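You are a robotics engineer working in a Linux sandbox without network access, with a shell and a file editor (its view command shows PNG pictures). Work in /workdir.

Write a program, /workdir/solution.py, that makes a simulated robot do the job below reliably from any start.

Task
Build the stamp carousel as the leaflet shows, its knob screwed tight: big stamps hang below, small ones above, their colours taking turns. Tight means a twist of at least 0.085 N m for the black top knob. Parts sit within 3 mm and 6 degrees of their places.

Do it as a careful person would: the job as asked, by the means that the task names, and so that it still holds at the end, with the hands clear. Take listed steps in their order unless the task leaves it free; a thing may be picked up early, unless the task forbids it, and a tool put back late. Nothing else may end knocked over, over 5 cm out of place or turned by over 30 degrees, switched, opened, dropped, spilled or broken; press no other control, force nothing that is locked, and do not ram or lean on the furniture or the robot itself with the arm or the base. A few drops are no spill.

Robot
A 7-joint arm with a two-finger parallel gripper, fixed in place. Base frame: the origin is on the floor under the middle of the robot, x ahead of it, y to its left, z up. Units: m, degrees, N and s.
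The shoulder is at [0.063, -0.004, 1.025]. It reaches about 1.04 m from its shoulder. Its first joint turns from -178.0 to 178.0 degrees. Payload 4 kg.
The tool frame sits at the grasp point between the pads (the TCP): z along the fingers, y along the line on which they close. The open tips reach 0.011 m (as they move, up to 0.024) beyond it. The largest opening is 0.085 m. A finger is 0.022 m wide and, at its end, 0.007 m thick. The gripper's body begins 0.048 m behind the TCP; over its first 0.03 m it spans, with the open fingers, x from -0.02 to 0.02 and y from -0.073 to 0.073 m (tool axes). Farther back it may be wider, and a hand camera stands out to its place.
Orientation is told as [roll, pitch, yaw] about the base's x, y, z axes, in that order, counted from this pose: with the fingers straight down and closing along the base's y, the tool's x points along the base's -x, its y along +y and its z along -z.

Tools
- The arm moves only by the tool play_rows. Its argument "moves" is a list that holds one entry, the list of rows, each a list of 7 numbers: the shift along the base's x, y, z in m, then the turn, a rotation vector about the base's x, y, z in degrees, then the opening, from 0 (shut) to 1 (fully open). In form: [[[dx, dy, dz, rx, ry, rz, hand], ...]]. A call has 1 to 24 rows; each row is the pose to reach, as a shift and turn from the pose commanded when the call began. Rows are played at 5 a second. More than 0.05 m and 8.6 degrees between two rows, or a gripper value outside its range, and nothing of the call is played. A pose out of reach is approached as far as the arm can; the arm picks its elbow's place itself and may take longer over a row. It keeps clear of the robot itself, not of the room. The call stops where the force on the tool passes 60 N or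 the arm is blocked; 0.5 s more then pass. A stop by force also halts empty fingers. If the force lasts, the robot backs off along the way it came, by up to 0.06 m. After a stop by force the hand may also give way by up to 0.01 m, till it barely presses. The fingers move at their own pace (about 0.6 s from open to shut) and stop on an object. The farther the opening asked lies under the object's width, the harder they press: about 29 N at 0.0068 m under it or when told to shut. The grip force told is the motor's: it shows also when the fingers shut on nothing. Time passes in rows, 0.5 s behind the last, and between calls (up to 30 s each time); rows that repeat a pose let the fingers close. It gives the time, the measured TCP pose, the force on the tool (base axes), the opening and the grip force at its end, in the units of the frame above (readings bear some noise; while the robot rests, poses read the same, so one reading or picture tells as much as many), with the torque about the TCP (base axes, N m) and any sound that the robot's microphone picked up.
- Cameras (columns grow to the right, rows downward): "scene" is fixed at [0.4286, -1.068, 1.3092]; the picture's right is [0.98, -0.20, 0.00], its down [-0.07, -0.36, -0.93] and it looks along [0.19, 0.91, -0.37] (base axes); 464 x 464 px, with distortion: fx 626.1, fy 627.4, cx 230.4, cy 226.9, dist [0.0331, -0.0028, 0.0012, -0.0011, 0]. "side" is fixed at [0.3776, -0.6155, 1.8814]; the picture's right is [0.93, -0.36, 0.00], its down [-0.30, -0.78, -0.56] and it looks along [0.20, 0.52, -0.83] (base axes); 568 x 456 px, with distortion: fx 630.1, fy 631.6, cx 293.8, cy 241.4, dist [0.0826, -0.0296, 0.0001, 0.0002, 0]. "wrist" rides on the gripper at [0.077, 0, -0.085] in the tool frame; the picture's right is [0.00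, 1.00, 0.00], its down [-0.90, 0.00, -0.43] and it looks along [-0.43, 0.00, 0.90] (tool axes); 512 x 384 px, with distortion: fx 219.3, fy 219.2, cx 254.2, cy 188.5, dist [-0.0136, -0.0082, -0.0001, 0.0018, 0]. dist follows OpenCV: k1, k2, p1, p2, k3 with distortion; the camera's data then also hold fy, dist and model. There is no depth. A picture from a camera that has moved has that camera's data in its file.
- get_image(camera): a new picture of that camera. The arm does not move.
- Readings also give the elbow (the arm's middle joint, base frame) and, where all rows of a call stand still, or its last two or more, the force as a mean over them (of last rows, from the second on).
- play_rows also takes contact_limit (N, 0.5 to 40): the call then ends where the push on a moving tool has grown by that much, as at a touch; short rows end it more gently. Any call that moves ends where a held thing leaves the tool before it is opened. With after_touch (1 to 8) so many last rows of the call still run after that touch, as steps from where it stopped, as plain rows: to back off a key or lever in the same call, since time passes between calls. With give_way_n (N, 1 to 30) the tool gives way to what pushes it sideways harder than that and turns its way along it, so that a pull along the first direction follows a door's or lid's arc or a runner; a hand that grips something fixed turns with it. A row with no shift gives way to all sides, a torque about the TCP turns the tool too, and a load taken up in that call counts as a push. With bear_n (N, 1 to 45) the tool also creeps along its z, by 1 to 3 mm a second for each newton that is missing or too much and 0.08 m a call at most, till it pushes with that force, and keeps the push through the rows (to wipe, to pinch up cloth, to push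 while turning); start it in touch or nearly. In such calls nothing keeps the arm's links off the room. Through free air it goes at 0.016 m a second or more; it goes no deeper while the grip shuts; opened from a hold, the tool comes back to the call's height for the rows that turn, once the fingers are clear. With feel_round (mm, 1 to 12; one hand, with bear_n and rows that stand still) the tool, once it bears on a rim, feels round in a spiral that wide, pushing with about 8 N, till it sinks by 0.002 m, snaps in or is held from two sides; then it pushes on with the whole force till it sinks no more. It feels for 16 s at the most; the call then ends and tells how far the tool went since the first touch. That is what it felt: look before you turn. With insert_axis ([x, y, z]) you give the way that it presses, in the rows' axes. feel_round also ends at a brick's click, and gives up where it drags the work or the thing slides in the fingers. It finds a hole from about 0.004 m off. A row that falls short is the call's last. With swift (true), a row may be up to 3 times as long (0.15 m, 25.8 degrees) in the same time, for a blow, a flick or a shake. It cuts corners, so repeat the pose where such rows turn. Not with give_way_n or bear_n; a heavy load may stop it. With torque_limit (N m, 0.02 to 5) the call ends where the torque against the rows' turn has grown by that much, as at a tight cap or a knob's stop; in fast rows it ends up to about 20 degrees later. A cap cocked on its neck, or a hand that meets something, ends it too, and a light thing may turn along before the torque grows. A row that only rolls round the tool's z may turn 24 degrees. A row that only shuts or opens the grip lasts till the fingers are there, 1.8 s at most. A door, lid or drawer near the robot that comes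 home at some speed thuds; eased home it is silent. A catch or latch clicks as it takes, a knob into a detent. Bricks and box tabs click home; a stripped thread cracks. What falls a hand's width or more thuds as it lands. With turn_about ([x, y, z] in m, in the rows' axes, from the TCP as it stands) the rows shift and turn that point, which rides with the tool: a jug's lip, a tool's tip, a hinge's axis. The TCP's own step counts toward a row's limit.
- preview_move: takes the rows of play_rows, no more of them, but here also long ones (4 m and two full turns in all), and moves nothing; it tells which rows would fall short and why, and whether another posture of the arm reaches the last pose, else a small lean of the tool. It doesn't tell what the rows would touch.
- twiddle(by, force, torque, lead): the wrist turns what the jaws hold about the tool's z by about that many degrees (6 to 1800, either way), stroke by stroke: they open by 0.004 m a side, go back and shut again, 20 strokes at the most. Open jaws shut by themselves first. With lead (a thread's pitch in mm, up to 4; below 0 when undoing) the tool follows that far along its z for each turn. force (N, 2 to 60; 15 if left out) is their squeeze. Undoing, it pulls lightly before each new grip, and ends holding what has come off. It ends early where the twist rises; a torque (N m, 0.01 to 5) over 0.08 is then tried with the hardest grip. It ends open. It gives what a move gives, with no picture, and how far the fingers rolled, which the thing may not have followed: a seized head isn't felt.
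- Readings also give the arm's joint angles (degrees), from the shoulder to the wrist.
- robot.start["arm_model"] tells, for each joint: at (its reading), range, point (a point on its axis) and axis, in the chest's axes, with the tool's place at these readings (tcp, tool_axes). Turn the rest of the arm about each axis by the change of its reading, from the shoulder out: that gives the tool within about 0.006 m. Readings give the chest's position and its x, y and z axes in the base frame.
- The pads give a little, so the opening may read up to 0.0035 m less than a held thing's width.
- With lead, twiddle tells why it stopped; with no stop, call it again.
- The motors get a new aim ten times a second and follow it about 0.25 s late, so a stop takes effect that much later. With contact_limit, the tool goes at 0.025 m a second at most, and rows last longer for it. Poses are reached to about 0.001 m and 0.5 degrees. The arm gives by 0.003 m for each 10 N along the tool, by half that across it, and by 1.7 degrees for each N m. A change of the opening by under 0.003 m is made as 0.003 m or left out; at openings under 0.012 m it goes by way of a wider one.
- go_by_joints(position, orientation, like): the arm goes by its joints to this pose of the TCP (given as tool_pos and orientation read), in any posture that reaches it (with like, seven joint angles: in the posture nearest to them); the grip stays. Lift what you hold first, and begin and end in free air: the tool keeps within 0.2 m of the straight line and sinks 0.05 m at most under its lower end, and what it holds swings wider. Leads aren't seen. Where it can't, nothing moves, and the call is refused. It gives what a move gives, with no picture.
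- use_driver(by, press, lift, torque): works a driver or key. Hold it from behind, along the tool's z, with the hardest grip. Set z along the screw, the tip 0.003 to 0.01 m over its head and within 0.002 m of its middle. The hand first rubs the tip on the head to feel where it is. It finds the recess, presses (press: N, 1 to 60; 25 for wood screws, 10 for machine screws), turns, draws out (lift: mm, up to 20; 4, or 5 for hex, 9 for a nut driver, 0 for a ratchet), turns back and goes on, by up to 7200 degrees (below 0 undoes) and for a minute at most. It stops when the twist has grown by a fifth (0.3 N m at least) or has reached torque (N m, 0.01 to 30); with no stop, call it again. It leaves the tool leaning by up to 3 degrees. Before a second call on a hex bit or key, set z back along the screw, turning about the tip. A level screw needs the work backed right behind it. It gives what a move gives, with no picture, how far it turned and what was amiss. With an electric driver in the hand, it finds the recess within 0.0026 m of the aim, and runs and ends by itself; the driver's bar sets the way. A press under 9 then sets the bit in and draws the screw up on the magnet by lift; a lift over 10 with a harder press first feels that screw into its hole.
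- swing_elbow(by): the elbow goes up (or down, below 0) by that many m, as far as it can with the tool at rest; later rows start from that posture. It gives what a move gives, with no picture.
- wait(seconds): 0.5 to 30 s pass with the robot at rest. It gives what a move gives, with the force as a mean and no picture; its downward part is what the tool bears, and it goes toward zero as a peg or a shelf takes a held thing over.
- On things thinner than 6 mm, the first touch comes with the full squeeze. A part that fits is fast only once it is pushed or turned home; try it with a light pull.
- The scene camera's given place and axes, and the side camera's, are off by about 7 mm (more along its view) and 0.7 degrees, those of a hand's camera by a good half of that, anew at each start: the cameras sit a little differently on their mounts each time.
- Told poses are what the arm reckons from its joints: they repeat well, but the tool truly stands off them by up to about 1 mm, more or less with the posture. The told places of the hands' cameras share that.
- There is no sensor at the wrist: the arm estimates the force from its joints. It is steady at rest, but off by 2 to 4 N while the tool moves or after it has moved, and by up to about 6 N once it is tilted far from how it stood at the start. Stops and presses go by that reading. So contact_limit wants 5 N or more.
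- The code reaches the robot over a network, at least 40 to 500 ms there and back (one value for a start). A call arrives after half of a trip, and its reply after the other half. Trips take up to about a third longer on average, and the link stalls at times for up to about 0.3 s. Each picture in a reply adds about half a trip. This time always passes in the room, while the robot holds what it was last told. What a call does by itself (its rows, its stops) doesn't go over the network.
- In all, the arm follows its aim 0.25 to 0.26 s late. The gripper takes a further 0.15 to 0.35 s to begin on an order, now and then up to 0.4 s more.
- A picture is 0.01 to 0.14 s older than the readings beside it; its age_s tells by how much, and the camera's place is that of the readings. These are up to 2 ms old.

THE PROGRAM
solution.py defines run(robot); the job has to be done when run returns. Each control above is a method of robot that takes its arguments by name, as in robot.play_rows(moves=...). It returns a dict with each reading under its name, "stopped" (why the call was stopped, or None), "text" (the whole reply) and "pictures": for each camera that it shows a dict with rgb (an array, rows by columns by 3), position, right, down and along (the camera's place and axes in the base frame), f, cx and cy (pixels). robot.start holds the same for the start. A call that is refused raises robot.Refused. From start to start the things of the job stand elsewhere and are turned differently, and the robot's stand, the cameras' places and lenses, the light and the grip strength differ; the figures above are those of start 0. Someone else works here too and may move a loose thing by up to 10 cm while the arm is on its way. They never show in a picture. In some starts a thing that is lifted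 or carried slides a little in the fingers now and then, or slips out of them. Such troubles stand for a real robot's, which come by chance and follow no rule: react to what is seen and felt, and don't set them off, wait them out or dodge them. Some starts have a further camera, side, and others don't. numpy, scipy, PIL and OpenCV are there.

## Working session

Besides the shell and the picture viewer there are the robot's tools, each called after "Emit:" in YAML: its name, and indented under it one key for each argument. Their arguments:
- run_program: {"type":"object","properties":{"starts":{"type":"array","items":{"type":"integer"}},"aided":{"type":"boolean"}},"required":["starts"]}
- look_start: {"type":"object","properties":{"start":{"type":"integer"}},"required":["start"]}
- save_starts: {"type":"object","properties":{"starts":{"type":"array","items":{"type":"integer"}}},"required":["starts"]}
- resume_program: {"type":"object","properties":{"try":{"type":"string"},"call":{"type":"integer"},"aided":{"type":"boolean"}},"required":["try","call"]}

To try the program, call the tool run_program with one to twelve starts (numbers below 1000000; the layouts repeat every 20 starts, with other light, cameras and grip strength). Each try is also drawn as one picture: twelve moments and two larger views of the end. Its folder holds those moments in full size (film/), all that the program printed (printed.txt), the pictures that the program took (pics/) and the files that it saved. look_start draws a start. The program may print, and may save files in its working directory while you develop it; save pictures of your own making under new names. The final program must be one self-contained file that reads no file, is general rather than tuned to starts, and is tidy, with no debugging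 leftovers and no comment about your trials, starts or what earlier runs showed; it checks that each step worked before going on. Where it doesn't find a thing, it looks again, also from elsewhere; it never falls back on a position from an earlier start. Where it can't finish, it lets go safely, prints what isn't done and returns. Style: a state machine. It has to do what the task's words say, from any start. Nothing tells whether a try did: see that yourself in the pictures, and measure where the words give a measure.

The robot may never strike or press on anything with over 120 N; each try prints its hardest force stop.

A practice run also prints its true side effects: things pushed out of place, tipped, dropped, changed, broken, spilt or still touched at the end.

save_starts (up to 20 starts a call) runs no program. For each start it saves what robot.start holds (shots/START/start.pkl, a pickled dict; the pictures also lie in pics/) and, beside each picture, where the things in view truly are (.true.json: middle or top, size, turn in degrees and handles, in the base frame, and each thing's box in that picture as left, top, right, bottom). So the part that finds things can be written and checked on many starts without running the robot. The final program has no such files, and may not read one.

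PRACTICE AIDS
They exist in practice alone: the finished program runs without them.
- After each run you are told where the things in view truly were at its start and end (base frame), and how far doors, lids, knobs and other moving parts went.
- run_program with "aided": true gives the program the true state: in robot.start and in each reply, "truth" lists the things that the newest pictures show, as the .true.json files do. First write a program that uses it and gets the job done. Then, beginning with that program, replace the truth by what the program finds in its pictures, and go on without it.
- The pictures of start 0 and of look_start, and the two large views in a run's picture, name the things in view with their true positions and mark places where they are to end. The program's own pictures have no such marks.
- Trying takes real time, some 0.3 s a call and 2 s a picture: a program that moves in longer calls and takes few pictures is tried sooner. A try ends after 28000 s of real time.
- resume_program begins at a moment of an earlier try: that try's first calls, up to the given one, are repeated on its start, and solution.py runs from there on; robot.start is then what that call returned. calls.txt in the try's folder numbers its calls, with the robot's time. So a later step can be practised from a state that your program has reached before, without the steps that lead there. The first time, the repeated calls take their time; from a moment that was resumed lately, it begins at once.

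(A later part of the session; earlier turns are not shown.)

```bash
cd /workdir && cat src/p1_models.py src/p2_vision.py
```

```text
"""Builds the stamp carousel: sleeves, washers and wheels go over the rod, the stamps are
hung in the wheels' forks, and the knob is screwed tight.

Everything is found with the wrist camera, by fitting outlines of the parts to its pictures.
Lengths are in metres and angles in degrees, in the robot's base frame.
"""
import copy
import itertools
from collections import Counter
from contextlib import suppress
from dataclasses import dataclass, replace
from enum import Enum, auto
from functools import lru_cache, partial
from typing import NamedTuple

import cv2
import numpy as np
from scipy.spatial.transform import Rotation

MM = 0.001
X, Y, UP = np.eye(3)


# ------------------------------------------------------------------------------ frames

def turn(axis, degrees):
    return Rotation.from_rotvec(np.asarray(axis, float) * degrees, degrees=True).as_matrix()


def frame(position, rotation=np.eye(3)):
    result = np.eye(4)
    result[:3, :3], result[:3, 3] = rotation, position
    return result


def carry(pose, points):
    """Takes points from the frame `pose` into the frame around it."""
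    return np.asarray(points) @ pose[:3, :3].T + pose[:3, 3]


def twisted(pose, twist, pivot):
    """`pose` after a shift (twist[:3]) and a turn about `pivot` (twist[3:], radians)."""
    rotation = Rotation.from_rotvec(twist[3:]).as_matrix()
    return frame(pivot + twist[:3] - rotation @ pivot, rotation) @ pose


def level(degrees):
    """The level unit vector with that bearing."""
    return np.array([np.cos(np.radians(degrees)), np.sin(np.radians(degrees)), 0.0])


def bearing(vector):
    return float(np.degrees(np.arctan2(vector[1], vector[0])))


def wrap(degrees, period=360.0):
    return (degrees + period / 2) % period - period / 2


def apart(a, b):
    """Distance of two points as seen from above."""
    return float(np.hypot(a[0] - b[0], a[1] - b[1]))


# ------------------------------------------------------------------------------- parts

PLATE = 4 * MM          # thickness of the wheels' plates


def lathe(*profile):
    """Surface points of a convex round solid, from (height, radius) pairs in mm."""
    ring = np.array([level(a) for a in np.arange(0, 360, 7.5)])
    return np.concatenate([ring * r + UP * z for z, r in profile]) * MM


def fork_rim(flat, slot_end, tip, slot, root_width, tip_width):
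    """Points and tangents round the top face of a wheel with six forks (sizes in mm)."""
    middle = flat * level(30)[:2]
    root = middle + (middle[1] - root_width) / level(30)[0] * level(-60)[:2]
    half = [((slot_end, slot - 1), (slot_end, 1)), ((tip - 2, slot), (slot_end + 2, slot)),
            ((tip, tip_width - 1.5), (tip, slot + 1.5)), (root + (2, 0), (tip - 2, tip_width)),
            (middle + level(-60)[:2], root + 1.5 * level(120)[:2])]
    sides = [((b[0], -b[1]), (a[0], -a[1])) for a, b in half] + half
    points, tangents = [], []
    for a, b in np.array(sides, float):
        for share in np.linspace(0, 1, max(2, int(np.linalg.norm(b - a) / 2.5))):
            points.append([*(a + share * (b - a)), PLATE / MM])
            tangents.append([*(b - a) / np.linalg.norm(b - a), 0])
    forks = [turn(UP, a).T for a in range(0, 360, 60)]
    return (np.concatenate([np.array(points) @ fork for fork in forks]) * MM,
            np.concatenate([np.array(tangents) @ fork for fork in forks]))


@dataclass(frozen=True, eq=False)
class Kind:
    """A kind of part. Its frame has z along its axis and the origin in its underside."""
    name: str
    family: str
    colour: str             # what it is spotted by
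    solids: tuple           # (colour, surface points) of the convex pieces that show well
    mark: float             # height of the spot that it is spotted by
    radius: float
    height: float
    grip_height: float = 0.0
    grip_width: float = 0.0
    rim: tuple = ()         # wheels: outline of the plate
    seat: float = 0.0       # wheels: radius at which the stamps hang
    sink: float = 0.0       # stamps: height that is level with the plate's top when hung


def big_stamp(colour):
    head = lathe((38, 5), (42, 9.9), (46, 10.2), (53, 10.3), (56, 9.1), (57.5, 4))
    neck = lathe((14, 4.3), (38, 4.4))
    return Kind(f"big {colour} stamp", "stamp", colour, ((colour, head), (colour, neck)),
                49 * MM, 13.5 * MM, 58 * MM, 50 * MM, 20.5 * MM, sink=42 * MM)


def small_stamp(colour):
    head = lathe((31, 4), (34.2, 7.9), (37.5, 8.2), (43, 8.3), (45.8, 7.2), (47.5, 3.2))
    neck = lathe((11, 3.6), (31, 3.9))
    return Kind(f"small {colour} stamp", "stamp", colour, ((colour, head), (colour, neck)),
                40 * MM, 9.5 * MM, 48 * MM, 42.5 * MM, 16.6 * MM, sink=34 * MM)


BORE = 4.2      # radius of the holes, in mm
FOOT = Kind("foot", "foot", "black", (("black", lathe((0, 61.7), (7, 62.2))),),
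            4 * MM, 62 * MM, 16 * MM)
SLEEVE = Kind("sleeve", "sleeve", "black", (("black", lathe((56, BORE))),),
              56 * MM, 6.8 * MM, 56 * MM, 46 * MM, 13.3 * MM)
SLEEVE_RIM = replace(SLEEVE, solids=(("white", lathe((56, 6.8))),))
LYING_SLEEVE = replace(SLEEVE, colour="steel", solids=(("steel", lathe((0, 5), (56, 5))),), mark=28 * MM)
WASHER = Kind("washer", "washer", "white", (("white", lathe((3, 11))),),
              3 * MM, 11 * MM, 3 * MM, 1.5 * MM, 21.4 * MM)
SHADED_WASHER = replace(WASHER, solids=(("any", lathe((3, 11))), ("any", lathe((1.5, BORE)))))
KNOB = Kind("knob", "knob", "black",
            (("black", lathe((0, 11.8), (12, 12.7), (16.7, 12.2), (18.7, 11.2), (21, 3))),),
            10 * MM, 13 * MM, 21 * MM, 13 * MM, 25.8 * MM)
BIG_WHEEL = Kind("big wheel", "wheel", "grey", (),
                 4 * MM, 75 * MM, 24 * MM, 19 * MM, 19.1 * MM,
                 rim=fork_rim(50.5, 50.1, 73.5, 5.5, 14, 13.1), seat=58 * MM)
SMALL_WHEEL = Kind("small wheel", "wheel", "grey", (),
                   4 * MM, 57.5 * MM, 24 * MM, 19 * MM, 19.1 * MM,
                   rim=fork_rim(36.8, 34.7, 55.3, 5, 13.5, 12.6), seat=40 * MM)
RED, BLUE = big_stamp("red"), big_stamp("blue")
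GREEN, YELLOW = small_stamp("green"), small_stamp("yellow")

BOARD = 9 * MM          # thickness of the board that the parts wait on
PEG = 9 * MM            # the washers wait on pegs of this height
ROD_TOP = 193 * MM      # over the board
ROD_SHOULDER = 183 * MM  # where the rod's thin, threaded tip begins


@dataclass(eq=False)
class Part:
    kind: Kind
    pose: np.ndarray
    support: float = 1.0    # share of its outline in view that the pictures confirmed
    in_view: int = 0        # points of its outline that were in view

    @property
    def position(self):
        return self.pose[:3, 3]

    @property
    def axis(self):
        return self.pose[:3, 2]

    @property
    def yaw(self):
        return bearing(self.pose[:3, 0])

    @property
    def upright(self):
        return self.axis[2] > 0.7

    @property
    def look(self):
        """The kind, as it shows in this posture."""
        return self.kind if self.upright else lying_look(self.kind)

    def point(self, height):
        return self.position + self.axis * height

    def bulk(self):
        """Points round the cylinder that the part fits into."""
        radius, height = self.kind.radius / MM, self.kind.height / MM
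        return carry(self.pose, lathe((0, radius), (height, radius), (0, radius / 2), (0, 0)))

    def columns(self):
        """The part as upright cylinders to keep clear of: (x, y, radius, top)."""
        kind = self.kind
        if kind.rim:
            return [(*self.position[:2], kind.radius, self.point(PLATE + 3 * MM)[2]),
                    (*self.position[:2], 10 * MM, self.point(kind.height)[2])]
        rise = kind.radius * np.hypot(*self.axis[:2])
        return [(*self.point(height)[:2], kind.radius, self.point(height)[2] + rise)
                for height in np.linspace(kind.height, 0, 1 if self.upright else 5)]


def lying_look(kind):
    """A standing sleeve mirrors the board and shows little but its bore; a lying one shows whole."""
    return LYING_SLEEVE if kind is SLEEVE else kind


def standing(kind, place, yaw=0.0):
    return Part(kind, frame(place, turn(UP, yaw)))


def upturned(part):
    return Part(part.kind, part.pose @ frame(UP * part.kind.height, turn(X, 180)))


def lying(kind, place, direction):
    """A part on its side, with its mark over `place` and its top toward `direction`."""
    thickness = kind.grip_width / 2
    droop = np.degrees((kind.radius - thickness) / (0.75 * kind.height))
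    rotation = turn(UP, direction) @ turn(Y, 90 + droop)
    return Part(kind, frame(place + UP * thickness - rotation[:, 2] * lying_look(kind).mark, rotation))


# -------------------------------------------------------------------------------- hand

FINGERS_DOWN = np.diag([-1.0, 1.0, -1.0])
FULL_OPENING = 85 * MM
CAMERA_IN_TOOL = frame(np.array([77, 0, -85]) * MM, turn(Y, -25.5) @ turn(UP, 90))
PAD_CORNER = np.array([-11, 0, 24.3]) * MM      # the pads' lowest point when the hand leans


class Calibration(NamedTuple):
    """How the truth differs from what the robot tells."""
    mount: np.ndarray = np.eye(4)       # the camera's pose, seen from its told one
    drift: np.ndarray = np.zeros(3)     # between the told places of camera and tool
    offsets: np.ndarray = np.zeros(7)   # of the joints' readings, in radians

    def skew(self, joints):
        """The frame that turns a told pose into the true one; `joints` are (point, axis)."""
        result = np.eye(4)
        for (point, axis), offset in zip(joints, self.offsets):
            result = twisted(result, np.append(np.zeros(3), axis * offset), point)
        return result


def hand_rotation(heading, tilt):
    """The fingers lean by `tilt` toward `heading`, with the camera on that side."""
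    return turn(UP, heading) @ turn(Y, -tilt) @ turn(UP, 180) @ FINGERS_DOWN


def prism(x_range, outline):
    """Corners of a convex piece of the hand: an outline in (y, z) drawn along x, in mm."""
    return np.array([[(x, y, z) for y, z in outline] for x in x_range], float) * MM


def block(x_range, half_width, z_range):
    (low, high), w = z_range, half_width
    return prism(x_range, [(-w, low), (w, low), (w, high), (-w, high)])


@lru_cache(maxsize=None)
def hand_pieces(opening_mm):
    """The hand as convex pieces in the tool frame; the first six are the fingers."""
    pad = opening_mm / 2
    swing = np.arcsin((pad - 5.5) / 57.5)
    joint = -77.5 + 57.5 * np.cos(swing)
    tip = joint + 44.5
    knee_y, knee_z = 30.6 + 31.7 * np.sin(swing + 1.0), -83.5 + 31.7 * np.cos(swing + 1.0)
    finger = [
        prism((-11, 11), [(pad, tip), (pad + 7.5, tip), (pad + 10, tip - 38), (pad, tip - 38)]),
        prism((-14, 14), [(pad + 2, tip - 36), (pad + 14, tip - 36), (pad + 31, joint - 3),
                          (knee_y + 7, knee_z), (knee_y, knee_z - 8), (25, -92)]),
        prism((-19.5, 19.5), [(pad + 1.5, joint + 4), (pad + 13, joint + 4), (20, -80), (7, -80)])]
    return finger + [piece * (1, -1, 1) for piece in finger] + [
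        block((-22, 22), 38, (-85, -53)),           # palm
        block((-38, 38), 40, (-140, -88)),          # body
        block((-46, 46), 46, (-330, -140)),         # wrist
        block((-57, -32), 22, (-120, -83)),         # box behind the palm
        block((38, 98), 20, (-118, -82)),           # camera and its stalk
        block((37, 80), 46, (-162, -140))]          # housing above the camera


@lru_cache(maxsize=None)
def hand_points(opening_mm, with_fingers=True):
    """Points all over the hand, in the tool frame."""
    spacing, points = 7 * MM, []
    for near, far in hand_pieces(opening_mm)[0 if with_fingers else 6:]:
        rim = np.concatenate([np.linspace(a, b, int(np.linalg.norm(b - a) / spacing) + 2)[1:]
                              for a, b in zip(near, np.roll(near, -1, axis=0))])
        middle, depth = rim.mean(axis=0), far[0] - near[0]
        face = np.concatenate([middle + (rim[::2] - middle) * share for share in (0.2, 0.45, 0.7)])
        points += [rim + depth * share for share in np.linspace(0, 1, int(depth[0] / spacing) + 2)]
        points += [face, face + depth]
    return np.concatenate(points)


def clearance(points, columns, enough=30 * MM):
    """The least gap between some points and upright cylinders (x, y, radius, top)."""
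    columns = np.array(columns)
    points = points[points[:, 2] < columns[:, 3].max() + enough]
    aside = np.hypot(points[:, :1] - columns[:, 0], points[:, 1:2] - columns[:, 1]) - columns[:, 2]
    return float(np.maximum(aside, points[:, 2:] - columns[:, 3]).min(initial=enough))


# ---------------------------------------------------------------------------- pictures

# Colours are taken relative to the board's. Each mix of them falls by about 1 from a thing of
# that colour to the board. An edge of the colour "any" is a change of colour either way.
COLOUR_MIXES = {
    "red": (1.2, -1.3, -0.4), "blue": (-1.0, -0.4, 0.9), "green": (-1.5, 1.4, -0.4),
    "yellow": (0.4, 0.5, -1.4), "grey": (-0.7, 0.0, 2.0), "white": (0.0, 0.0, 1.0),
    "black": (-0.6, -0.5, -0.3), "any": ((0.6, -2.5), (0.6, 0.0), (0.6, 2.5))}
# Shading makes rounded things look this many pixels slimmer than they are.
EDGE_LOSS = {"red": 0.3, "blue": 0.3, "green": 0.3, "yellow": 0.3, "black": 0.2}


def board_colour(rgb, tint=None):
    """The board's colour in a picture; `tint` is its colour in an earlier one."""
    pixels = rgb[::4, ::4].reshape(-1, 3).astype(np.float32) + 1
    brightness = pixels.mean(axis=1)
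    if tint is None:
        pixels = pixels[brightness > 0.6 * np.percentile(brightness, 80)]
        warmth = pixels[:, 0] / pixels[:, 2]
        return np.median(pixels[warmth > np.median(warmth)], axis=0)
    ratio = pixels / tint
    gain = ratio.mean(axis=1)
    alike = (np.ptp(ratio, axis=1) < 0.12 * gain) & (gain > 0.5)
    return tint * (np.percentile(gain[alike], 60) if alike.sum() > 200 else 1.0)


class View:
    """A picture of the wrist camera, with the pose it was taken from."""

    def __init__(self, picture, arm, tint):
        self.focus = np.array([picture["f"], picture.get("fy", picture["f"])])
        self.centre = np.array([picture["cx"], picture["cy"]])
        self.distortion = np.array(picture.get("dist", np.zeros(5)), float)
        axes = np.array([picture["right"], picture["down"], picture["along"]]).T
        self.told = frame(picture["position"], Rotation.from_matrix(axes).as_matrix())
        self.tint = board_colour(picture["rgb"], tint)
        self.rgb = cv2.GaussianBlur(picture["rgb"].astype(np.float32), (0, 0), 0.6) / self.tint
        self.drift = (self.told @ np.linalg.inv(CAMERA_IN_TOOL) - arm.told)[:3, 3]
        self.joints = arm.joints
        self.correct(arm.calibration)
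        self.hidden = self.finger_mask(arm.width)

    def correct(self, calibration):
        nominal = calibration.skew(self.joints) @ frame(-calibration.drift) @ self.told
        self.pose = nominal @ calibration.mount
        self.inverse = np.linalg.inv(self.pose)
        self.tool = nominal @ np.linalg.inv(CAMERA_IN_TOOL)

    def finger_mask(self, opening):
        mask = np.zeros(self.rgb.shape[:2], np.uint8)
        for piece in hand_pieces(round(opening / MM))[:7]:
            corners = carry(self.tool, piece.reshape(-1, 3))
            inside = (corners[:, None] + np.linspace(0, 1, 5)[:, None, None, None]
                      * (corners[None] - corners[:, None])).reshape(-1, 3)
            pixels = self.project(inside)
            pixels = pixels[np.abs(pixels - self.centre).max(axis=1) < 500]
            if len(pixels) > 2:
                cv2.fillConvexPoly(mask, cv2.convexHull(pixels.round().astype(np.int32)), 1)
        return cv2.dilate(mask, np.ones((5, 5), np.uint8))

    def without(self, mask):
        """The same picture with some more of it set aside."""
        view = copy.copy(self)
        view.hidden = self.hidden | cv2.dilate(mask, np.ones((5, 5), np.uint8))
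        return view

    def behind(self, *solids):
        """The same picture without what some convex solids cover."""
        mask = np.zeros_like(self.hidden)
        for points in solids:
            pixels = np.clip(self.project(points), -2000, 2000).round().astype(np.int32)
            cv2.fillConvexPoly(mask, cv2.convexHull(pixels), 1)
        return self.without(mask)

    def project(self, points):
        """Pixels of points; those far outside the field of view land far off the picture."""
        local = carry(self.inverse, points)
        flat = local[..., :2] / np.maximum(local[..., 2:], 1e-3)
        x, y = flat[..., 0], flat[..., 1]
        r2 = np.minimum(x * x + y * y, 3.0)
        k1, k2, p1, p2, k3 = self.distortion
        radial = 1 + r2 * (k1 + r2 * (k2 + r2 * k3))
        near_x, near_y = np.clip(x, -2, 2), np.clip(y, -2, 2)
        bent = np.stack([x * radial + 2 * p1 * near_x * near_y + p2 * (r2 + 2 * near_x ** 2),
                         y * radial + 2 * p2 * near_x * near_y + p1 * (r2 + 2 * near_y ** 2)], -1)
        return bent * self.focus + self.centre

    def at_height(self, pixel, z):
        """The point of height z that a pixel shows, or None."""
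        matrix = np.array([[self.focus[0], 0, self.centre[0]],
                           [0, self.focus[1], self.centre[1]], [0, 0, 1]])
        flat = cv2.undistortPoints(np.array([[pixel]], float), matrix, self.distortion)[0, 0]
        ray, origin = self.pose[:3, :3] @ (*flat, 1), self.pose[:3, 3]
        if ray[2] > -0.3 or origin[2] < z:
            return None
        return origin + ray * (z - origin[2]) / ray[2]

    def scale(self, point):
        """Pixels to the metre at a point."""
        return self.focus[0] / max(carry(self.inverse, point)[2], 0.02)

    def shows(self, pixels):
        rows, columns = self.hidden.shape
        u, v = np.clip(pixels, -1, (columns, rows)).round().astype(int).T
        inside = (u > 2) & (u < columns - 3) & (v > 2) & (v < rows - 3)
        return inside & (self.hidden[v % rows, u % columns] == 0)

    def fall(self, colour, inner, outer):
        """How much a colour falls from the pixels `inner` to the pixels `outer`."""
        a, b = (cv2.remap(self.rgb, pixels.astype(np.float32), None, cv2.INTER_LINEAR,
                          borderMode=cv2.BORDER_REPLICATE) for pixels in (inner, outer))
        if colour == "steel":       # of any brightness, but never as warm as the board
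            return np.log((a + 0.03) / (b + 0.03)) @ (-2.5, 0, 2.5)
        change = (a - b) @ np.array(COLOUR_MIXES[colour])
        return np.linalg.norm(change, axis=-1) if colour == "any" else change

    def mask(self, colour):
        red, green, blue = cv2.split(self.rgb + 0.03)
        light = (red + green + blue) / 3
        found = {
            "red": lambda: (red > 1.55 * green) & (red > 0.4),
            "blue": lambda: (blue > 2.0 * red) & (blue > 0.5),
            "green": lambda: (green > 1.5 * red) & (green > blue) & (green > 0.3),
            "yellow": lambda: (green > 1.75 * blue) & (red < 1.4 * green) & (green > 0.4),
            "grey": lambda: (blue > 1.25 * red) & (blue < 1.9 * red) & (light > 0.6),
            "steel": lambda: (blue > 1.2 * red) & (blue < 1.6 * red) & (green < blue),
            "white": lambda: (blue > 1.12 * red) & (blue < 1.4 * red) & (light > 0.9),
            "wood": lambda: (blue > 0.7 * red) & (blue < 1.13 * red) & (light > 0.5),
            "black": lambda: (light < 0.45) | (light < 0.8) & (blue > 1.13 * red)}[colour]()
        return (found & (self.hidden == 0)).astype(np.uint8)


# ---------------------------------------------------------------------- fitting outlines

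def silhouette(view, points):
    """Evenly spaced points of a convex solid's silhouette, and its corners in the picture."""
    pixels = view.project(points)
    corners = cv2.convexHull(pixels.astype(np.float32), returnPoints=False)[:, 0]
    loop = np.append(corners, corners[0])
    run = np.append(0, np.cumsum(np.linalg.norm(np.diff(pixels[loop], axis=0), axis=1)))
    stops = np.linspace(0, run[-1], int(np.clip(run[-1] / 2, 12, 120)), endpoint=False)
    outline = np.stack([np.interp(stops, run, axis) for axis in points[loop].T], axis=1)
    return outline, pixels[corners].astype(np.float32)


def outlines(view, part):
    """The visible outline of a part, piece by piece: (colour, points, pixels, normals)."""
    pieces = []
    solids = [(colour, *silhouette(view, carry(part.pose, points)))
              for colour, points in part.look.solids]
    for colour, points, own in solids:
        pixels = view.project(points)
        free = np.array([colour == "any" or all(
            cv2.pointPolygonTest(hull, tuple(pixel), True) < -1.5
            for _, _, hull in solids if hull is not own) for pixel in pixels])
        along = np.roll(pixels, -1, axis=0) - np.roll(pixels, 1, axis=0)
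        pieces.append((colour, points[free], pixels[free], along[free]))
    if part.kind.rim:
        points, tangents = part.kind.rim
        pixels = view.project(carry(part.pose, points))
        along = view.project(carry(part.pose, points + tangents * MM)) - pixels
        pieces.append((part.kind.colour, carry(part.pose, points), pixels, along))
    result = []
    for colour, points, pixels, along in pieces:
        normals = along[:, ::-1] * (1, -1) / (np.linalg.norm(along, axis=1)[:, None] + 1e-9)
        seen = view.shows(pixels)
        if seen.any():
            result.append((colour, points[seen], pixels[seen], normals[seen]))
    return result


@dataclass
class Edges:
    """Edges found across an outline."""
    points: np.ndarray      # the outline's points that have one
    gains: np.ndarray       # pixels that each moves across the outline per metre of shift
    offsets: np.ndarray     # pixels from each to its edge
    sought: int             # points of the outline that were in view

    def rows(self, pivot):
        """How the offsets answer a twist about `pivot`."""
        return np.hstack([self.gains, np.cross(self.points - pivot, self.gains)])


def find_edges(view, part, reach):
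    steps = np.arange(-reach - 1.5, reach + 1.6, 0.5)
    found, sought = [(np.zeros((0, 3)), np.zeros((0, 3)), np.zeros(0))], 0
    for colour, points, pixels, normals in outlines(view, part):
        lines = pixels[:, None] + steps[:, None] * normals[:, None]
        fall, places = view.fall(colour, lines[:, :-4], lines[:, 4:]), steps[2:-2]
        peak = (fall[:, 1:-1] >= fall[:, :-2]) & (fall[:, 1:-1] > fall[:, 2:])
        merit = peak * np.minimum(fall[:, 1:-1], 0.6) * np.exp(-0.5 * (places[1:-1] / reach) ** 2)
        row, best = np.arange(len(points)), merit.argmax(axis=1) + 1
        before, top, after = (fall[row, best + k] for k in (-1, 0, 1))
        offsets = places[best] + 0.25 * (before - after) / np.minimum(before - 2 * top + after, -1e-6)
        good = (merit.max(axis=1) > 0) & (top > 0.12) & view.shows(pixels + offsets[:, None] * normals)
        gains = np.stack([((view.project(points + 1e-4 * axis) - pixels) * normals).sum(axis=1)
                          for axis in (X, Y, UP)], axis=1) / 1e-4
        found.append((points[good], gains[good], offsets[good] + EDGE_LOSS.get(colour, 0)))
        sought += len(points)
    return Edges(*(np.concatenate(column) for column in zip(*found)), sought)


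def solve(rows, offsets, so_far, tolerance):
    """A robust least-squares step for unknowns whose likely size is 1."""
    step = np.zeros(rows.shape[1])
    for _ in range(5):
        weights = 2 / (1 + ((offsets - rows @ step) / tolerance) ** 2)
        step = np.linalg.solve(rows.T @ (rows * weights[:, None]) + np.eye(len(step)),
                               rows.T @ (weights * offsets) - so_far)
    return step


def shifts(size, *directions):
    return [np.append(size * direction, np.zeros(3)) for direction in directions]


def turns(degrees, *axes):
    return [np.append(np.zeros(3), np.radians(degrees) * axis) for axis in axes]


def fit(part, views, freedom, reach=6):
    """Moves a part, by the twists in `freedom`, till its outline lies on the pictures' edges."""
    freedom = np.array(freedom).T
    moved, so_far = Part(part.kind, part.pose), np.zeros(freedom.shape[1])
    for pixels in (reach, reach, max(reach / 2, 2), 2, 2):
        pivot = moved.point(part.kind.grip_height)
        edges = [find_edges(view, moved, pixels) for view in views]
        rows = np.concatenate([e.rows(pivot) for e in edges]) @ freedom
        offsets = np.concatenate([e.offsets for e in edges])
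        step = solve(rows, offsets, so_far, pixels / 3)
        so_far += step
        moved.pose = twisted(moved.pose, freedom @ step, pivot)
    moved.in_view = sum(e.sought for e in edges)
    moved.support = np.sum(np.abs(offsets - rows @ step) < 1.0) / max(moved.in_view, 12)
    return moved


def contrast(view, part):
    """How well a part's outline matches the picture just where it is."""
    falls = [view.fall(colour, (pixels - 1.5 * normals)[None], (pixels + 1.5 * normals)[None])[0]
             for colour, _, pixels, normals in outlines(view, part)]
    return float(np.clip(np.concatenate(falls), -0.4, 0.4).mean()) if falls else 0.0
```

```bash
cd /workdir && cat src/p3_search.py src/p4_arm.py
```

```text
# ------------------------------------------------------------- finding parts, calibrating

ON_TABLE = shifts(10 * MM, X, Y)
SPINNING = turns(10, UP)
FAIR, GOOD = 0.55, 0.8      # shares of an outline that the pictures confirm


def table_freedom(part):
    return ON_TABLE + (SPINNING if part.kind.rim or not part.upright else [])


def best_yaw(part, view):
    """A wheel turned to the nearest angle at which its forks match the picture."""
    return max((standing(part.kind, part.position, part.yaw + angle) for angle in range(-30, 30, 3)),
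               key=lambda trial: contrast(view, trial))


def spots(view, kind, z):
    """Points of height z at which the picture has a blob of a part's colour and size, with
    bare wood round it."""
    inner = 0.9 * kind.seat if kind.rim else np.abs(kind.solids[0][1][:, 0]).max()
    mask, wood = view.mask(kind.colour), view.mask("wood")
    if kind.family != "sleeve":
        _, labels, stats, _ = cv2.connectedComponentsWithStats(1 - mask, connectivity=4)
        widest = 1.2 * inner * view.focus[0] / max(view.pose[2, 3] - z, 0.05)
        mask |= (stats[:, cv2.CC_STAT_AREA] < widest ** 2)[labels]
    depth = cv2.GaussianBlur(cv2.distanceTransform(mask, cv2.DIST_L2, 5), (0, 0), 1.0)
    peaks = (depth >= cv2.dilate(depth, np.ones((7, 7), np.uint8))) & (depth > 0.7)
    points = []
    for v, u in sorted(np.argwhere(peaks), key=lambda pixel: -depth[tuple(pixel)]):
        point = view.at_height((u, v), z)
        if point is None or any(apart(point, other) < inner for other in points):
            continue
        if not 0.5 < (depth[v, u] + 0.7) / (inner * view.scale(point)) < 1.6:
            continue
        ring = view.project(point + lathe((0, kind.radius / MM + 7)))
        columns, rows = ring[view.shows(ring)].round().astype(int).T
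        if wood[rows, columns].sum() > 0.3 * max(len(rows), 12):
            points.append(point)
    return points


def standing_guesses(view, kind, floor):
    """Parts of a kind that seem to stand upright at the height `floor`."""
    for point in spots(view, kind, floor + kind.mark):
        part = standing(kind, point - UP * kind.mark)
        yield best_yaw(part, view) if kind.rim else part


def lying_guesses(view, kind, floor):
    """Parts of a kind that seem to lie on their side at the height `floor`."""
    match = partial(contrast, view)
    for point in spots(view, lying_look(kind), floor + kind.grip_width / 2):
        place = np.append(point[:2], floor)
        if kind is SLEEVE:      # it has no head: the spot may be anywhere along it
            angle = max(range(90, 270, 10), key=lambda angle: match(lying(kind, place, angle)))
            yield max((lying(kind, place + level(angle) * along * MM, angle) for along in range(-24, 25, 6)), key=match)
        else:
            yield max((lying(kind, place, angle) for angle in range(0, 360, 15)), key=match)


def search(views, kind, guesses, floor):
    """The parts of a kind that the pictures agree on."""
    found = []
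    for view in views:
        for guess in guesses(view, kind, floor):
            if all(apart(guess.position, part.position) > 5 * MM for part in found):
                part = fit(guess, [view], table_freedom(guess))
                if part.support > FAIR:
                    found.append(fit(part, views, table_freedom(guess), 4))
    return [part for part in found if part.support > FAIR]


def surest(parts):
    """The parts, the surest first, without those that are one with a surer one."""
    distinct = []
    for part in sorted(parts, key=lambda part: -part.support):
        mark = part.point(part.look.mark)
        if all(apart(mark, other.point(other.look.mark)) > 1.5 * part.kind.radius for other in distinct):
            distinct.append(part)
    return distinct


def shows_hole(view, knob):
    """Whether a knob that seems to stand upright has a dark hole in its upper face."""
    for x, y in itertools.product((-1.5 * MM, 0, 1.5 * MM), repeat=2):
        middle, ring = (view.project(knob.point(KNOB.height) + (x, y, 0) + lathe((0, r))) for r in (0, 6))
        if np.percentile(view.fall("black", middle[None], ring[None]), 15) > 0.1:
            return True
    return False


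def find_foot(view):
    """The foot, at the height that its size in the picture tells; or None."""
    feet = [fit(guess, [view], shifts(30 * MM, X, Y, UP), 8)
            for floor in view.pose[2, 3] - np.geomspace(0.22, 0.6, 9)
            for guess in standing_guesses(view, FOOT, floor)]
    feet = [foot for foot in feet if foot.support > 0.7 and foot.in_view > 50]
    return max(feet, key=lambda foot: foot.support * foot.in_view, default=None)


def calibrate(views, parts, mount=np.eye(4)):
    """Calibrates camera and arm by pictures of the same parts, taken from several sides.
    The parts, which stand on one board, are moved to their true places."""
    calibration = Calibration(mount, np.mean([view.drift for view in views], axis=0))
    mount_size, joint_size = np.repeat([5 * MM, np.radians(0.6)], 3), np.radians(0.07)
    part_size = np.array([10 * MM, 10 * MM, 0.2 * MM, 0, 0, 0.1])
    wobble_size = np.repeat([0.25 * MM, np.radians(0.03)], 3)
    # The unknowns: the mount, the joints' offsets, the board's height, each part, each view.
    board, first_part, first_view = 13, 14, 14 + 6 * len(parts)
    so_far = np.zeros(first_view + 6 * len(views))
    for reach in (8, 8, 5, 3, 2, 2):
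        rows, offsets = [], []
        for i, view in enumerate(views):
            view.correct(calibration)
            for k, part in enumerate(parts):
                edges = find_edges(view, part, reach)
                camera = -edges.rows(view.pose[:3, 3]) @ np.kron(np.eye(2), view.pose[:3, :3])
                row = np.zeros((len(camera), len(so_far)))
                row[:, :6] = camera * mount_size
                for j, (point, axis) in enumerate(view.joints):
                    row[:, 6 + j] = -edges.rows(point)[:, 3:] @ axis * joint_size
                row[:, board] = edges.gains[:, 2] * 10 * MM
                row[:, first_part + 6 * k:][:, :6] = edges.rows(part.position) * part_size
                row[:, first_view + 6 * i:][:, :6] = camera * wobble_size
                rows.append(row)
                offsets.append(edges.offsets)
        step = solve(np.concatenate(rows), np.concatenate(offsets), so_far, reach / 3)
        so_far[:first_view] += step[:first_view]
        mount = mount @ twisted(np.eye(4), step[:6] * mount_size, np.zeros(3))
        calibration = calibration._replace(mount=mount, offsets=so_far[6:13] * joint_size)
        for k, part in enumerate(parts):
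            twist = step[first_part + 6 * k:][:6] * part_size
            twist[2] += step[board] * 10 * MM
            part.pose = twisted(part.pose, twist, part.position)
    for view in views:
        view.correct(calibration)
    return calibration


# --------------------------------------------------------------------------------- arm
# An "aim" is a pose of the hand: the TCP's x, y and z, its heading and its tilt.

SHORTEST, LONGEST = 0.255, 0.73     # from the shoulder to the wrist
SWING_HEIGHT = 1.08


class Setback(Exception):
    """A step did not go as it should."""


class Slipped(Setback):
    """The held part has left the fingers."""


class OutOfReach(Setback):
    """A joint has come to its end."""


def aim_at(point, grip_point, heading, tilt):
    """The aim that brings `grip_point` of the tool frame to `point`."""
    return np.array([*(point - hand_rotation(heading, tilt) @ grip_point), heading, tilt])


def pose_of(aim):
    return frame(aim[:3], hand_rotation(aim[3], aim[4]))


def aim_of(pose):
    heading = wrap(bearing(pose[:3, 1]) + 90)
    tilt = np.degrees(np.arctan2(pose[:3, 2] @ level(heading), -pose[2, 2]))
    return np.array([*pose[:3, 3], heading, tilt])


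def shifted(aim, shift):
    return aim + np.append(shift, (0, 0))


def between(start, end, step):
    """Aims that lead from `start` to `end`."""
    change = end - start
    count = max(np.linalg.norm(change[:3]) / step, np.linalg.norm(change[3:]) / 8, 1)
    return list(np.linspace(start, end, int(np.ceil(count)) + 1)[1:])


class Arm:
    """Moves the hand, and keeps track of the pose that it was last told."""

    def __init__(self, robot):
        self.robot, self.reading, self.calibration = robot, robot.start, Calibration()
        self.opening, self.held_width = self.width, None
        self.commanded, self.aim = self.told, aim_of(self.told)
        self.shoulder = self.joints[1][0]
        self.wrist_length = np.linalg.norm(self.told[:3, 3] - self.joints[5][0])

    @property
    def joints(self):
        """A point on each joint's axis, and that axis."""
        model, link, joints = self.robot.start["arm_model"], frame(self.reading["chest position"]), []
        for point, axis, at, angle in zip(np.array(model["point"]), np.array(model["axis"]),
                                          model["at"], self.reading["joint angles"]):
            joints.append((carry(link, point), link[:3, :3] @ axis))
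            link = link @ frame(point, turn(axis, angle - at)) @ frame(-point)
        return joints

    @property
    def told(self):
        """The tool's pose as the robot tells it."""
        rotation = Rotation.from_euler("xyz", self.reading["orientation"], degrees=True)
        return frame(self.reading["tool_pos"], rotation.as_matrix() @ FINGERS_DOWN)

    @property
    def pose(self):
        return self.calibration.skew(self.joints) @ self.told

    @property
    def width(self):
        return self.reading["grip_width"]

    @property
    def roll(self):
        """The last joint's angle, which grows with the heading."""
        return self.reading["joint angles"][6]

    def wrist(self, aim):
        """Where the wrist would be, from the shoulder."""
        return carry(pose_of(aim), -UP * self.wrist_length) - self.shoulder

    def is_cramped(self, aim):
        """Whether the elbow would have to bend too far, at that aim or on rising from it."""
        x, y, z = self.wrist(aim)
        return np.linalg.norm((x, y, max(z, 0))) < SHORTEST

    def reaches(self, *aims):
        return all(np.linalg.norm(self.wrist(aim)) < LONGEST and not self.is_cramped(aim) for aim in aims)

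    def drawn_in(self, aim):
        """The aim, or the nearest one of its height that the arm is long enough for."""
        wrist = self.wrist(aim)
        spare = np.sqrt(max(LONGEST ** 2 - wrist[2] ** 2, 0)) / np.hypot(*wrist[:2])
        return shifted(aim, wrist * (1, 1, 0) * min(spare - 1, 0))

    def adopt(self, reading):
        """Takes the measured pose as the commanded one, without losing count of turns."""
        heading = self.aim[3] - self.roll
        self.reading = reading
        heading += self.roll
        self.commanded, self.aim = self.told, aim_of(self.pose)
        self.aim[3] = heading + wrap(self.aim[3] - heading)

    def play(self, aims, **limits):
        """One call's rows. Tells whether they all ran."""
        to_told = np.linalg.inv(self.calibration.skew(self.joints))
        rows = []
        for aim in aims:
            pose = to_told @ pose_of(aim)
            rotation = Rotation.from_matrix(pose[:3, :3] @ self.commanded[:3, :3].T)
            rows.append([*(pose[:3, 3] - self.commanded[:3, 3]).tolist(),
                         *rotation.as_rotvec(degrees=True).tolist(),
                         float(min(self.opening / FULL_OPENING, 1))])
        self.reading = self.robot.play_rows(moves=[rows], **limits)
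        stopped, reached = self.reading["stopped"], self.pose[:3, 3]
        if stopped and "the row's line" in stopped:
            line = [point for start, end in zip([self.aim] + aims, aims)
                    for point in between(start, end, 0.2 * MM)]
            aims = [min(line, key=lambda point: np.linalg.norm(point[:3] - reached))]
        self.aim, self.commanded = aims[-1], to_told @ pose_of(aims[-1])
        too_far = "out of reach" in self.reading["text"]
        strayed = np.linalg.norm(self.told[:3, 3] - self.commanded[:3, 3]) > 5 * MM
        if too_far or "bear_n" in limits or "the measured one" in str(stopped) or strayed and not limits:
            self.adopt(self.reading)
        if self.held_width and (self.width < self.held_width - 3.5 * MM or "left the tool" in str(stopped)):
            self.held_width = None
            raise Slipped("the part slipped out of the fingers")
        if too_far and strayed:
            raise OutOfReach("a joint has come to its end")
        if (stopped or strayed) and not limits:
            raise Setback("the arm stopped short")
        return not (stopped or strayed)

    def move(self, *aims, step=40 * MM, **limits):
        """Goes through the aims on straight lines. Tells whether it got there untouched."""
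        rows = [row for start, end in zip((self.aim,) + aims, aims) for row in between(start, end, step)]
        return all(self.play(rows[i:i + 20], **limits) for i in range(0, len(rows), 20))

    def settle(self, aim):
        """Goes gently to an aim in free air, and learns from where it comes to rest."""
        self.move(aim, aim, step=15 * MM)
        self.commanded = frame(0.25 * (self.told - self.commanded)[:3, 3]) @ self.commanded

    def feel(self, *aims, force=7, step=5 * MM):
        """Moves slowly, and stops at a touch. Tells whether it got there untouched."""
        return self.move(*aims, step=step, contact_limit=force)

    def feel_round(self):
        """Presses down lightly and circles till what it holds sinks. Tells how far it sank."""
        height = self.pose[2, 3]
        self.play([self.aim] * 2, bear_n=8, feel_round=4, insert_axis=[0, 0, -1])
        return height - self.pose[2, 3]

    def swing(self, aim):
        """Rises well over everything, and goes to an aim by the joints, so that the elbow is
        up and the wrist untwisted."""
        with suppress(OutOfReach):
            self.move(self.drawn_in(shifted(self.aim, UP * max(SWING_HEIGHT - self.aim[2], 0))))
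        angles = Rotation.from_matrix(hand_rotation(*aim[3:]) @ FINGERS_DOWN).as_euler("xyz", degrees=True)
        self.reading = self.robot.go_by_joints(position=aim[:3].tolist(), orientation=angles.tolist(),
                                               like=[0, 10, 0, 100, 0, 50, 0])
        self.aim, self.commanded = aim, pose_of(aim)

    def raise_elbow(self):
        self.adopt(self.robot.swing_elbow(by=0.3))

    def open(self, width):
        self.opening, self.held_width = width, None
        self.play([self.aim])

    def grip(self, width):
        """Shuts the fingers. Tells whether they hold something that wide."""
        self.opening = 0.0
        self.play([self.aim] * 2)
        if abs(self.width - width) < 2.5 * MM:
            self.held_width = width
        return self.held_width is not None

    def twiddle(self, **orders):
        """Turns what is between the fingers, and lets it go. Tells why it stopped, if it did."""
        self.held_width = None
        self.adopt(self.robot.twiddle(**orders))
        self.opening = self.width
        return self.reading["stopped"]
```

```bash
cd /workdir && cat src/p5_bench.py src/p6_plans.py
```

```text
# ------------------------------------------------------------------- what is on the bench

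@dataclass(frozen=True)
class Step:
    """A step of the leaflet, and how its part is held."""
    name: str
    kinds: tuple            # stamps: the two colours that take turns
    seat: float             # height of the part's underside over the board, when in place
    tilt: float             # the lower a part goes, the more the hand leans to pass the rod
    grip_point: tuple       # where the part is between the pads, in mm in the tool frame


STEPS = (Step("the lower sleeve", (SLEEVE,), 16 * MM, 52, (0, 0, 12)),
         Step("the lower washer", (WASHER,), 72 * MM, 52, (-3, 0, 16)),
         Step("the big wheel", (BIG_WHEEL,), 75 * MM, 30, (0, 0, 16)),
         Step("the big stamps", (RED, BLUE), 37 * MM, 20, (-3, 0, 18)),
         Step("the upper sleeve", (SLEEVE,), 99 * MM, 38, (0, 0, 12)),
         Step("the upper washer", (WASHER,), 155 * MM, 20, (-3, 0, 18)),
         Step("the small wheel", (SMALL_WHEEL,), 158 * MM, 30, (0, 0, 16)),
         Step("the small stamps", (GREEN, YELLOW), 128 * MM, 20, (-3, 0, 18)),
         Step("the knob", (KNOB,), 183.5 * MM, 0, (0, 0, 16)))

# A stamp goes into the fork at the bearing ENTRY, and turns the wheel on to PARKED, which
# brings up the next fork.
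ENTRY, PARKED = 150, 210


class Bench:
    """What is known of the carousel and of the parts round it."""

    def __init__(self, foot):
        self.rod = foot.position    # where the rod's axis meets the board
        self.yaw = 0.0              # of the board
        self.done = 0               # steps that are finished
        self.wheel = None           # the top wheel on the rod
        self.forks = []             # the kind of stamp in each of its forks, or None
        self.first_fork = 0         # one of the forks that take the first colour
        self.fork = 0               # the fork that is being worked on
        self.loose = []             # parts that lie about
        self.strays = []            # parts that have turned up since the last survey
        self.pegs = []              # columns: the pins that sleeves and washers wait on
        self.places = []            # points on the board at which a part may be set down

    @property
    def board(self):
        """Height of the board's top."""
        return self.rod[2]

    @property
    def step(self):
        return STEPS[self.done]

    @property
    def kind(self):
        """The kind of part that is due."""
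        return self.step.kinds[(self.fork - self.first_fork) % len(self.step.kinds)]

    def step_for(self, kind):
        return next(step for step in STEPS[self.done:] if kind in step.kinds)

    def still_due(self):
        """How many parts of each kind are not yet in place."""
        due = Counter()
        for step in STEPS[self.done:]:
            due.update({kind: 3 if kind.family == "stamp" else 1 for kind in step.kinds})
        return due - Counter(self.forks)

    def fork_point(self, radius, fork=None):
        """A point on the middle line of a fork, level with the top of the wheel's plate."""
        direction = level(60 * (self.fork if fork is None else fork))
        return carry(self.wheel.pose, radius * direction + UP * PLATE)

    # ---- room

    def carousel(self):
        """The carousel, as far as it is built, as columns."""
        x, y = self.rod[:2]
        return [(x, y, FOOT.radius, self.board + FOOT.height), (x, y, SLEEVE.radius, self.board + ROD_TOP)] + [
            (x, y, step.kinds[0].radius, self.board + step.seat + step.kinds[0].height)
            for step in STEPS[:self.done + (self.done == len(STEPS) - 1)]
            if step.kinds[0].family in ("wheel", "knob")]

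    def obstacles(self, but=None):
        return self.carousel() + self.pegs + [
            column for part in self.loose + self.strays if part is not but for column in part.columns()]

    def is_in_way(self, part):
        """Whether a part stands where the big stamps are brought in, or are going to hang."""
        x, y, radius, top = np.array(part.columns()).T
        needed = np.where(top > self.board + 40 * MM, 112 * MM, 85 * MM)
        return bool(np.any(np.hypot(x - self.rod[0], y - self.rod[1]) - radius < needed))

    def map_board(self):
        """Notes the board's bearing, its pegs and its extent, from how the parts are laid out."""
        wheels = [wrap(part.yaw - ENTRY, 60) for part in self.loose if part.kind.rim]
        self.yaw = float(np.clip(min(wheels, key=abs, default=0), -5, 5))
        self.pegs = [(*part.position[:2], 5 * MM, self.board + 15 * MM)
                     for part in self.loose if part.kind in (SLEEVE, WASHER)]
        points = np.array([self.rod[:2]] + [part.position[:2] for part in self.loose], np.float32)
        hull, (low, high) = cv2.convexHull(points), np.percentile(points, (0, 100), axis=0)
        self.places = [np.array([x, y, self.board]) for x in np.arange(low[0], high[0], 20 * MM)
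                       for y in np.arange(low[1], high[1], 20 * MM)
                       if cv2.pointPolygonTest(hull, (float(x), float(y)), True) > -5 * MM]

    # ---- loose parts

    def beside_carousel(self, view):
        return view.behind(*(self.rod + lathe((0, radius / MM), ((top - self.board) / MM, radius / MM))
                             for _, _, radius, top in self.carousel()))

    def find(self, views, kind, count):
        """Up to so many loose parts of a kind: on the board, or else fallen over or off it."""
        floors = (self.board, self.board - BOARD)
        ways = [(standing_guesses, floor) for floor in floors]
        if kind is WASHER:
            ways.insert(0, (standing_guesses, self.board + PEG))
        elif not kind.rim:
            ways += [(lying_guesses, floor) for floor in floors]
        found = []
        for guesses, floor in ways:
            found = surest(found + search(views, kind, guesses, floor))
            if sum(part.support > 0.85 for part in found) >= count:
                break
        return found[:count]

    def take_stock(self, views):
        views = [self.beside_carousel(view) for view in views]
        self.loose = [part for kind, count in self.still_due().items() for part in self.find(views, kind, count)]
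        self.strays = []

    def notice_strays(self, view, near):
        """Notes parts that a picture shows round a point, where none was known."""
        view = self.beside_carousel(view).behind(*(part.bulk() for part in self.loose + self.strays))
        self.strays += [part for kind in self.still_due() for part in self.find([view], kind, 1)
                        if part.support > GOOD and apart(part.position, near) < 0.15]

    def shortage(self):
        """How many parts of the kind that is due were not seen for sure."""
        return self.still_due()[self.kind] - sum(
            part.kind is self.kind and part.support > GOOD for part in self.loose)

    # ---- the carousel

    def fit_wheel(self, wheel, views):
        """A wheel on the rod, measured anew."""
        views = [view.without(np.max([view.mask(stamp.colour) for stamp in (RED, BLUE, GREEN, YELLOW)], axis=0))
                 for view in views]
        freedom = shifts(2 * MM, X, Y) + shifts(1 * MM, UP) + turns(2, X, Y) + SPINNING
        return fit(best_yaw(wheel, views[0]), views, freedom)

    def track(self, view):
        """Measures the rod's place and the top wheel's pose. Tells whether they were in view."""
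        seen = self.fit_wheel(self.wheel, [view]) if self.wheel else fit(standing(FOOT, self.rod), [view], ON_TABLE)
        if seen.in_view < 45:
            return False
        if seen.support < 0.25:
            raise Setback("the carousel is not where it was")
        if seen.support > 0.7:
            self.rod = self.rod + (seen.point(12 * MM) - self.rod) * (0.5, 0.5, 0)
        self.wheel = self.wheel and seen
        return True

    def hung_stamp(self, views, kind, fork):
        """The stamp of that kind in a fork, or None."""
        wheel = self.wheel.kind
        seen = max((fit(standing(kind, self.fork_point(radius, fork) - UP * kind.sink), views,
                        shifts(4 * MM, X, Y) + shifts(1 * MM, UP))
                    for radius in (wheel.seat, wheel.seat + 9 * MM)), key=lambda part: part.support)
        return seen if seen.support > FAIR else None

    def recount_forks(self, views):
        self.wheel = self.fit_wheel(self.wheel, views)
        for fork in range(6):
            self.forks[fork] = next((kind for kind in self.step.kinds if self.hung_stamp(views, kind, fork)), None)
            if self.forks[fork]:
                self.first_fork = fork - self.step.kinds.index(self.forks[fork])

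    def on_rod(self, views):
        """The part that is due, if the pictures show it on the rod near its seat; or None."""
        kind, seat = self.kind, self.step.seat
        place = standing(SLEEVE_RIM if kind is SLEEVE else kind, self.rod + UP * seat, ENTRY)
        if kind.rim:
            seen = self.fit_wheel(place, views)
        elif kind is KNOB:
            seen = fit(place, views, shifts(1 * MM, X, Y) + shifts(4 * MM, UP))
        else:
            rod = self.rod + lathe(((seat + kind.height) / MM, 3), (ROD_TOP / MM, 3))
            seen = fit(place, [view.behind(rod) for view in views], shifts(1 * MM, X, Y, UP), 3)
        return seen if seen.support > (0.4 if kind is SLEEVE else FAIR) else None

    def is_seated(self, part):
        return part is not None and abs(part.position[2] - self.board - self.step.seat) < 4 * MM

    def finish_step(self, part=None):
        if self.kind.rim:
            self.wheel, self.forks, self.first_fork = part, [None] * 6, 0
        self.done += 1


# ------------------------------------------------------------------------------ grasps

SPARE = 15 * MM     # by so much the fingers open wider than a part
ROOMY = 9 * MM      # more room round the hand than this is no better


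class Grasp(NamedTuple):
    merit: float    # the room round the hand, less something for awkwardness
    aim: np.ndarray
    handy: bool     # the part can go on to its place from it or, if it lies, be stood up


def viewpoint(aim):
    """The aim from which a part is looked at before it is taken."""
    return shifted(aim, 30 * MM * (UP - level(aim[3])))


def grip_point_for(step, tilt, height):
    """Where a part goes between the pads, so that they keep off a floor that far under it."""
    point = np.array(step.grip_point) * MM
    depth = (hand_rotation(0, tilt) @ (point - PAD_CORNER))[2]
    return PAD_CORNER + (point - PAD_CORNER) * min(1, (height - min(0.2 * height, MM)) / depth)


def plan_grasp(arm, bench, part):
    """The best way to take a part, or None."""
    kind, step = part.kind, bench.step_for(part.kind)
    centre = part.point(kind.grip_height)
    if abs(part.axis[2]) > 0.7:
        height = centre[2] - min(part.position[2], part.point(kind.height)[2], bench.board)
        headings = range(-165, 166, 15)
        handy = [(heading, step.tilt if part.upright else 55) for heading in headings]
    else:
        height = kind.grip_width / 2
        headings = (bearing(-part.axis), bearing(part.axis))
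        handy = [(headings[0], tilt) for tilt in (55, 45)]
    makeshift = [(heading, tilt) for heading in headings for tilt in (10, 25, 40)]
    points, obstacles = hand_points(round((kind.grip_width + SPARE) / MM)), bench.obstacles(but=part)
    for holds, penalty in ((handy, 0), (makeshift, 20 * MM)):
        grasps = []
        for heading, tilt in holds:
            aim = aim_at(centre, grip_point_for(step, tilt, height), heading, tilt)
            if arm.reaches(aim, viewpoint(aim), shifted(aim, 80 * MM * UP)):
                room = clearance(carry(pose_of(aim), points), obstacles)
                if room > 1.5 * MM:
                    merit = min(room, ROOMY) - abs(heading) * 0.015 * MM - penalty
                    grasps.append(Grasp(merit, aim, holds is handy))
        if grasps:
            return max(grasps, key=lambda grasp: grasp.merit)
    return None


def upright_tilt(held):
    """The hand's tilt at which the part that it holds is upright."""
    return float(np.degrees(np.arctan2(held.axis[0], -held.axis[2])))


def plan_putting_down(arm, bench, held):
    """An aim that sets the held part on a free place of the board, from which it can be taken
    well. It is stood upright if the hand can lean that far. None if there is no such place."""
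    kind, tilt, height = held.kind, upright_tilt(held), held.kind.grip_height
    spread = kind.radius
    if not -50 < tilt < 60:
        tilt, height, spread = tilt - np.copysign(90, tilt), kind.grip_width / 2, kind.grip_height
    points, obstacles = hand_points(round((kind.grip_width + SPARE) / MM)), bench.obstacles()
    places = sorted(bench.places, key=lambda place: -min(clearance(place[None], obstacles, 0.2), spread + 30 * MM))
    best_merit, best_aim = -1.0, None
    for place in [place for place in places if not bench.is_in_way(standing(kind, place))][:40]:
        for heading in sorted(range(-150, 181, 30), key=abs):
            aim = aim_at(place + UP * height, held.point(kind.grip_height), heading, tilt)
            part = Part(kind, pose_of(aim) @ held.pose)
            if bench.is_in_way(part) or not arm.reaches(aim, shifted(aim, 120 * MM * UP)):
                continue
            room = min(clearance(carry(pose_of(aim), points), obstacles),
                       min(clearance(np.array([[x, y, bench.board]]), obstacles, 0.2) - radius
                           for x, y, radius, _ in part.columns()))
            grasp = room > 4 * MM and plan_grasp(arm, bench, part)
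            merit = grasp.merit + min(room, ROOMY) if grasp else -0.5
            if merit > 1.6 * ROOMY:
                return aim
            if room > 4 * MM and merit > best_merit:
                best_merit, best_aim = merit, aim
    return best_aim
```

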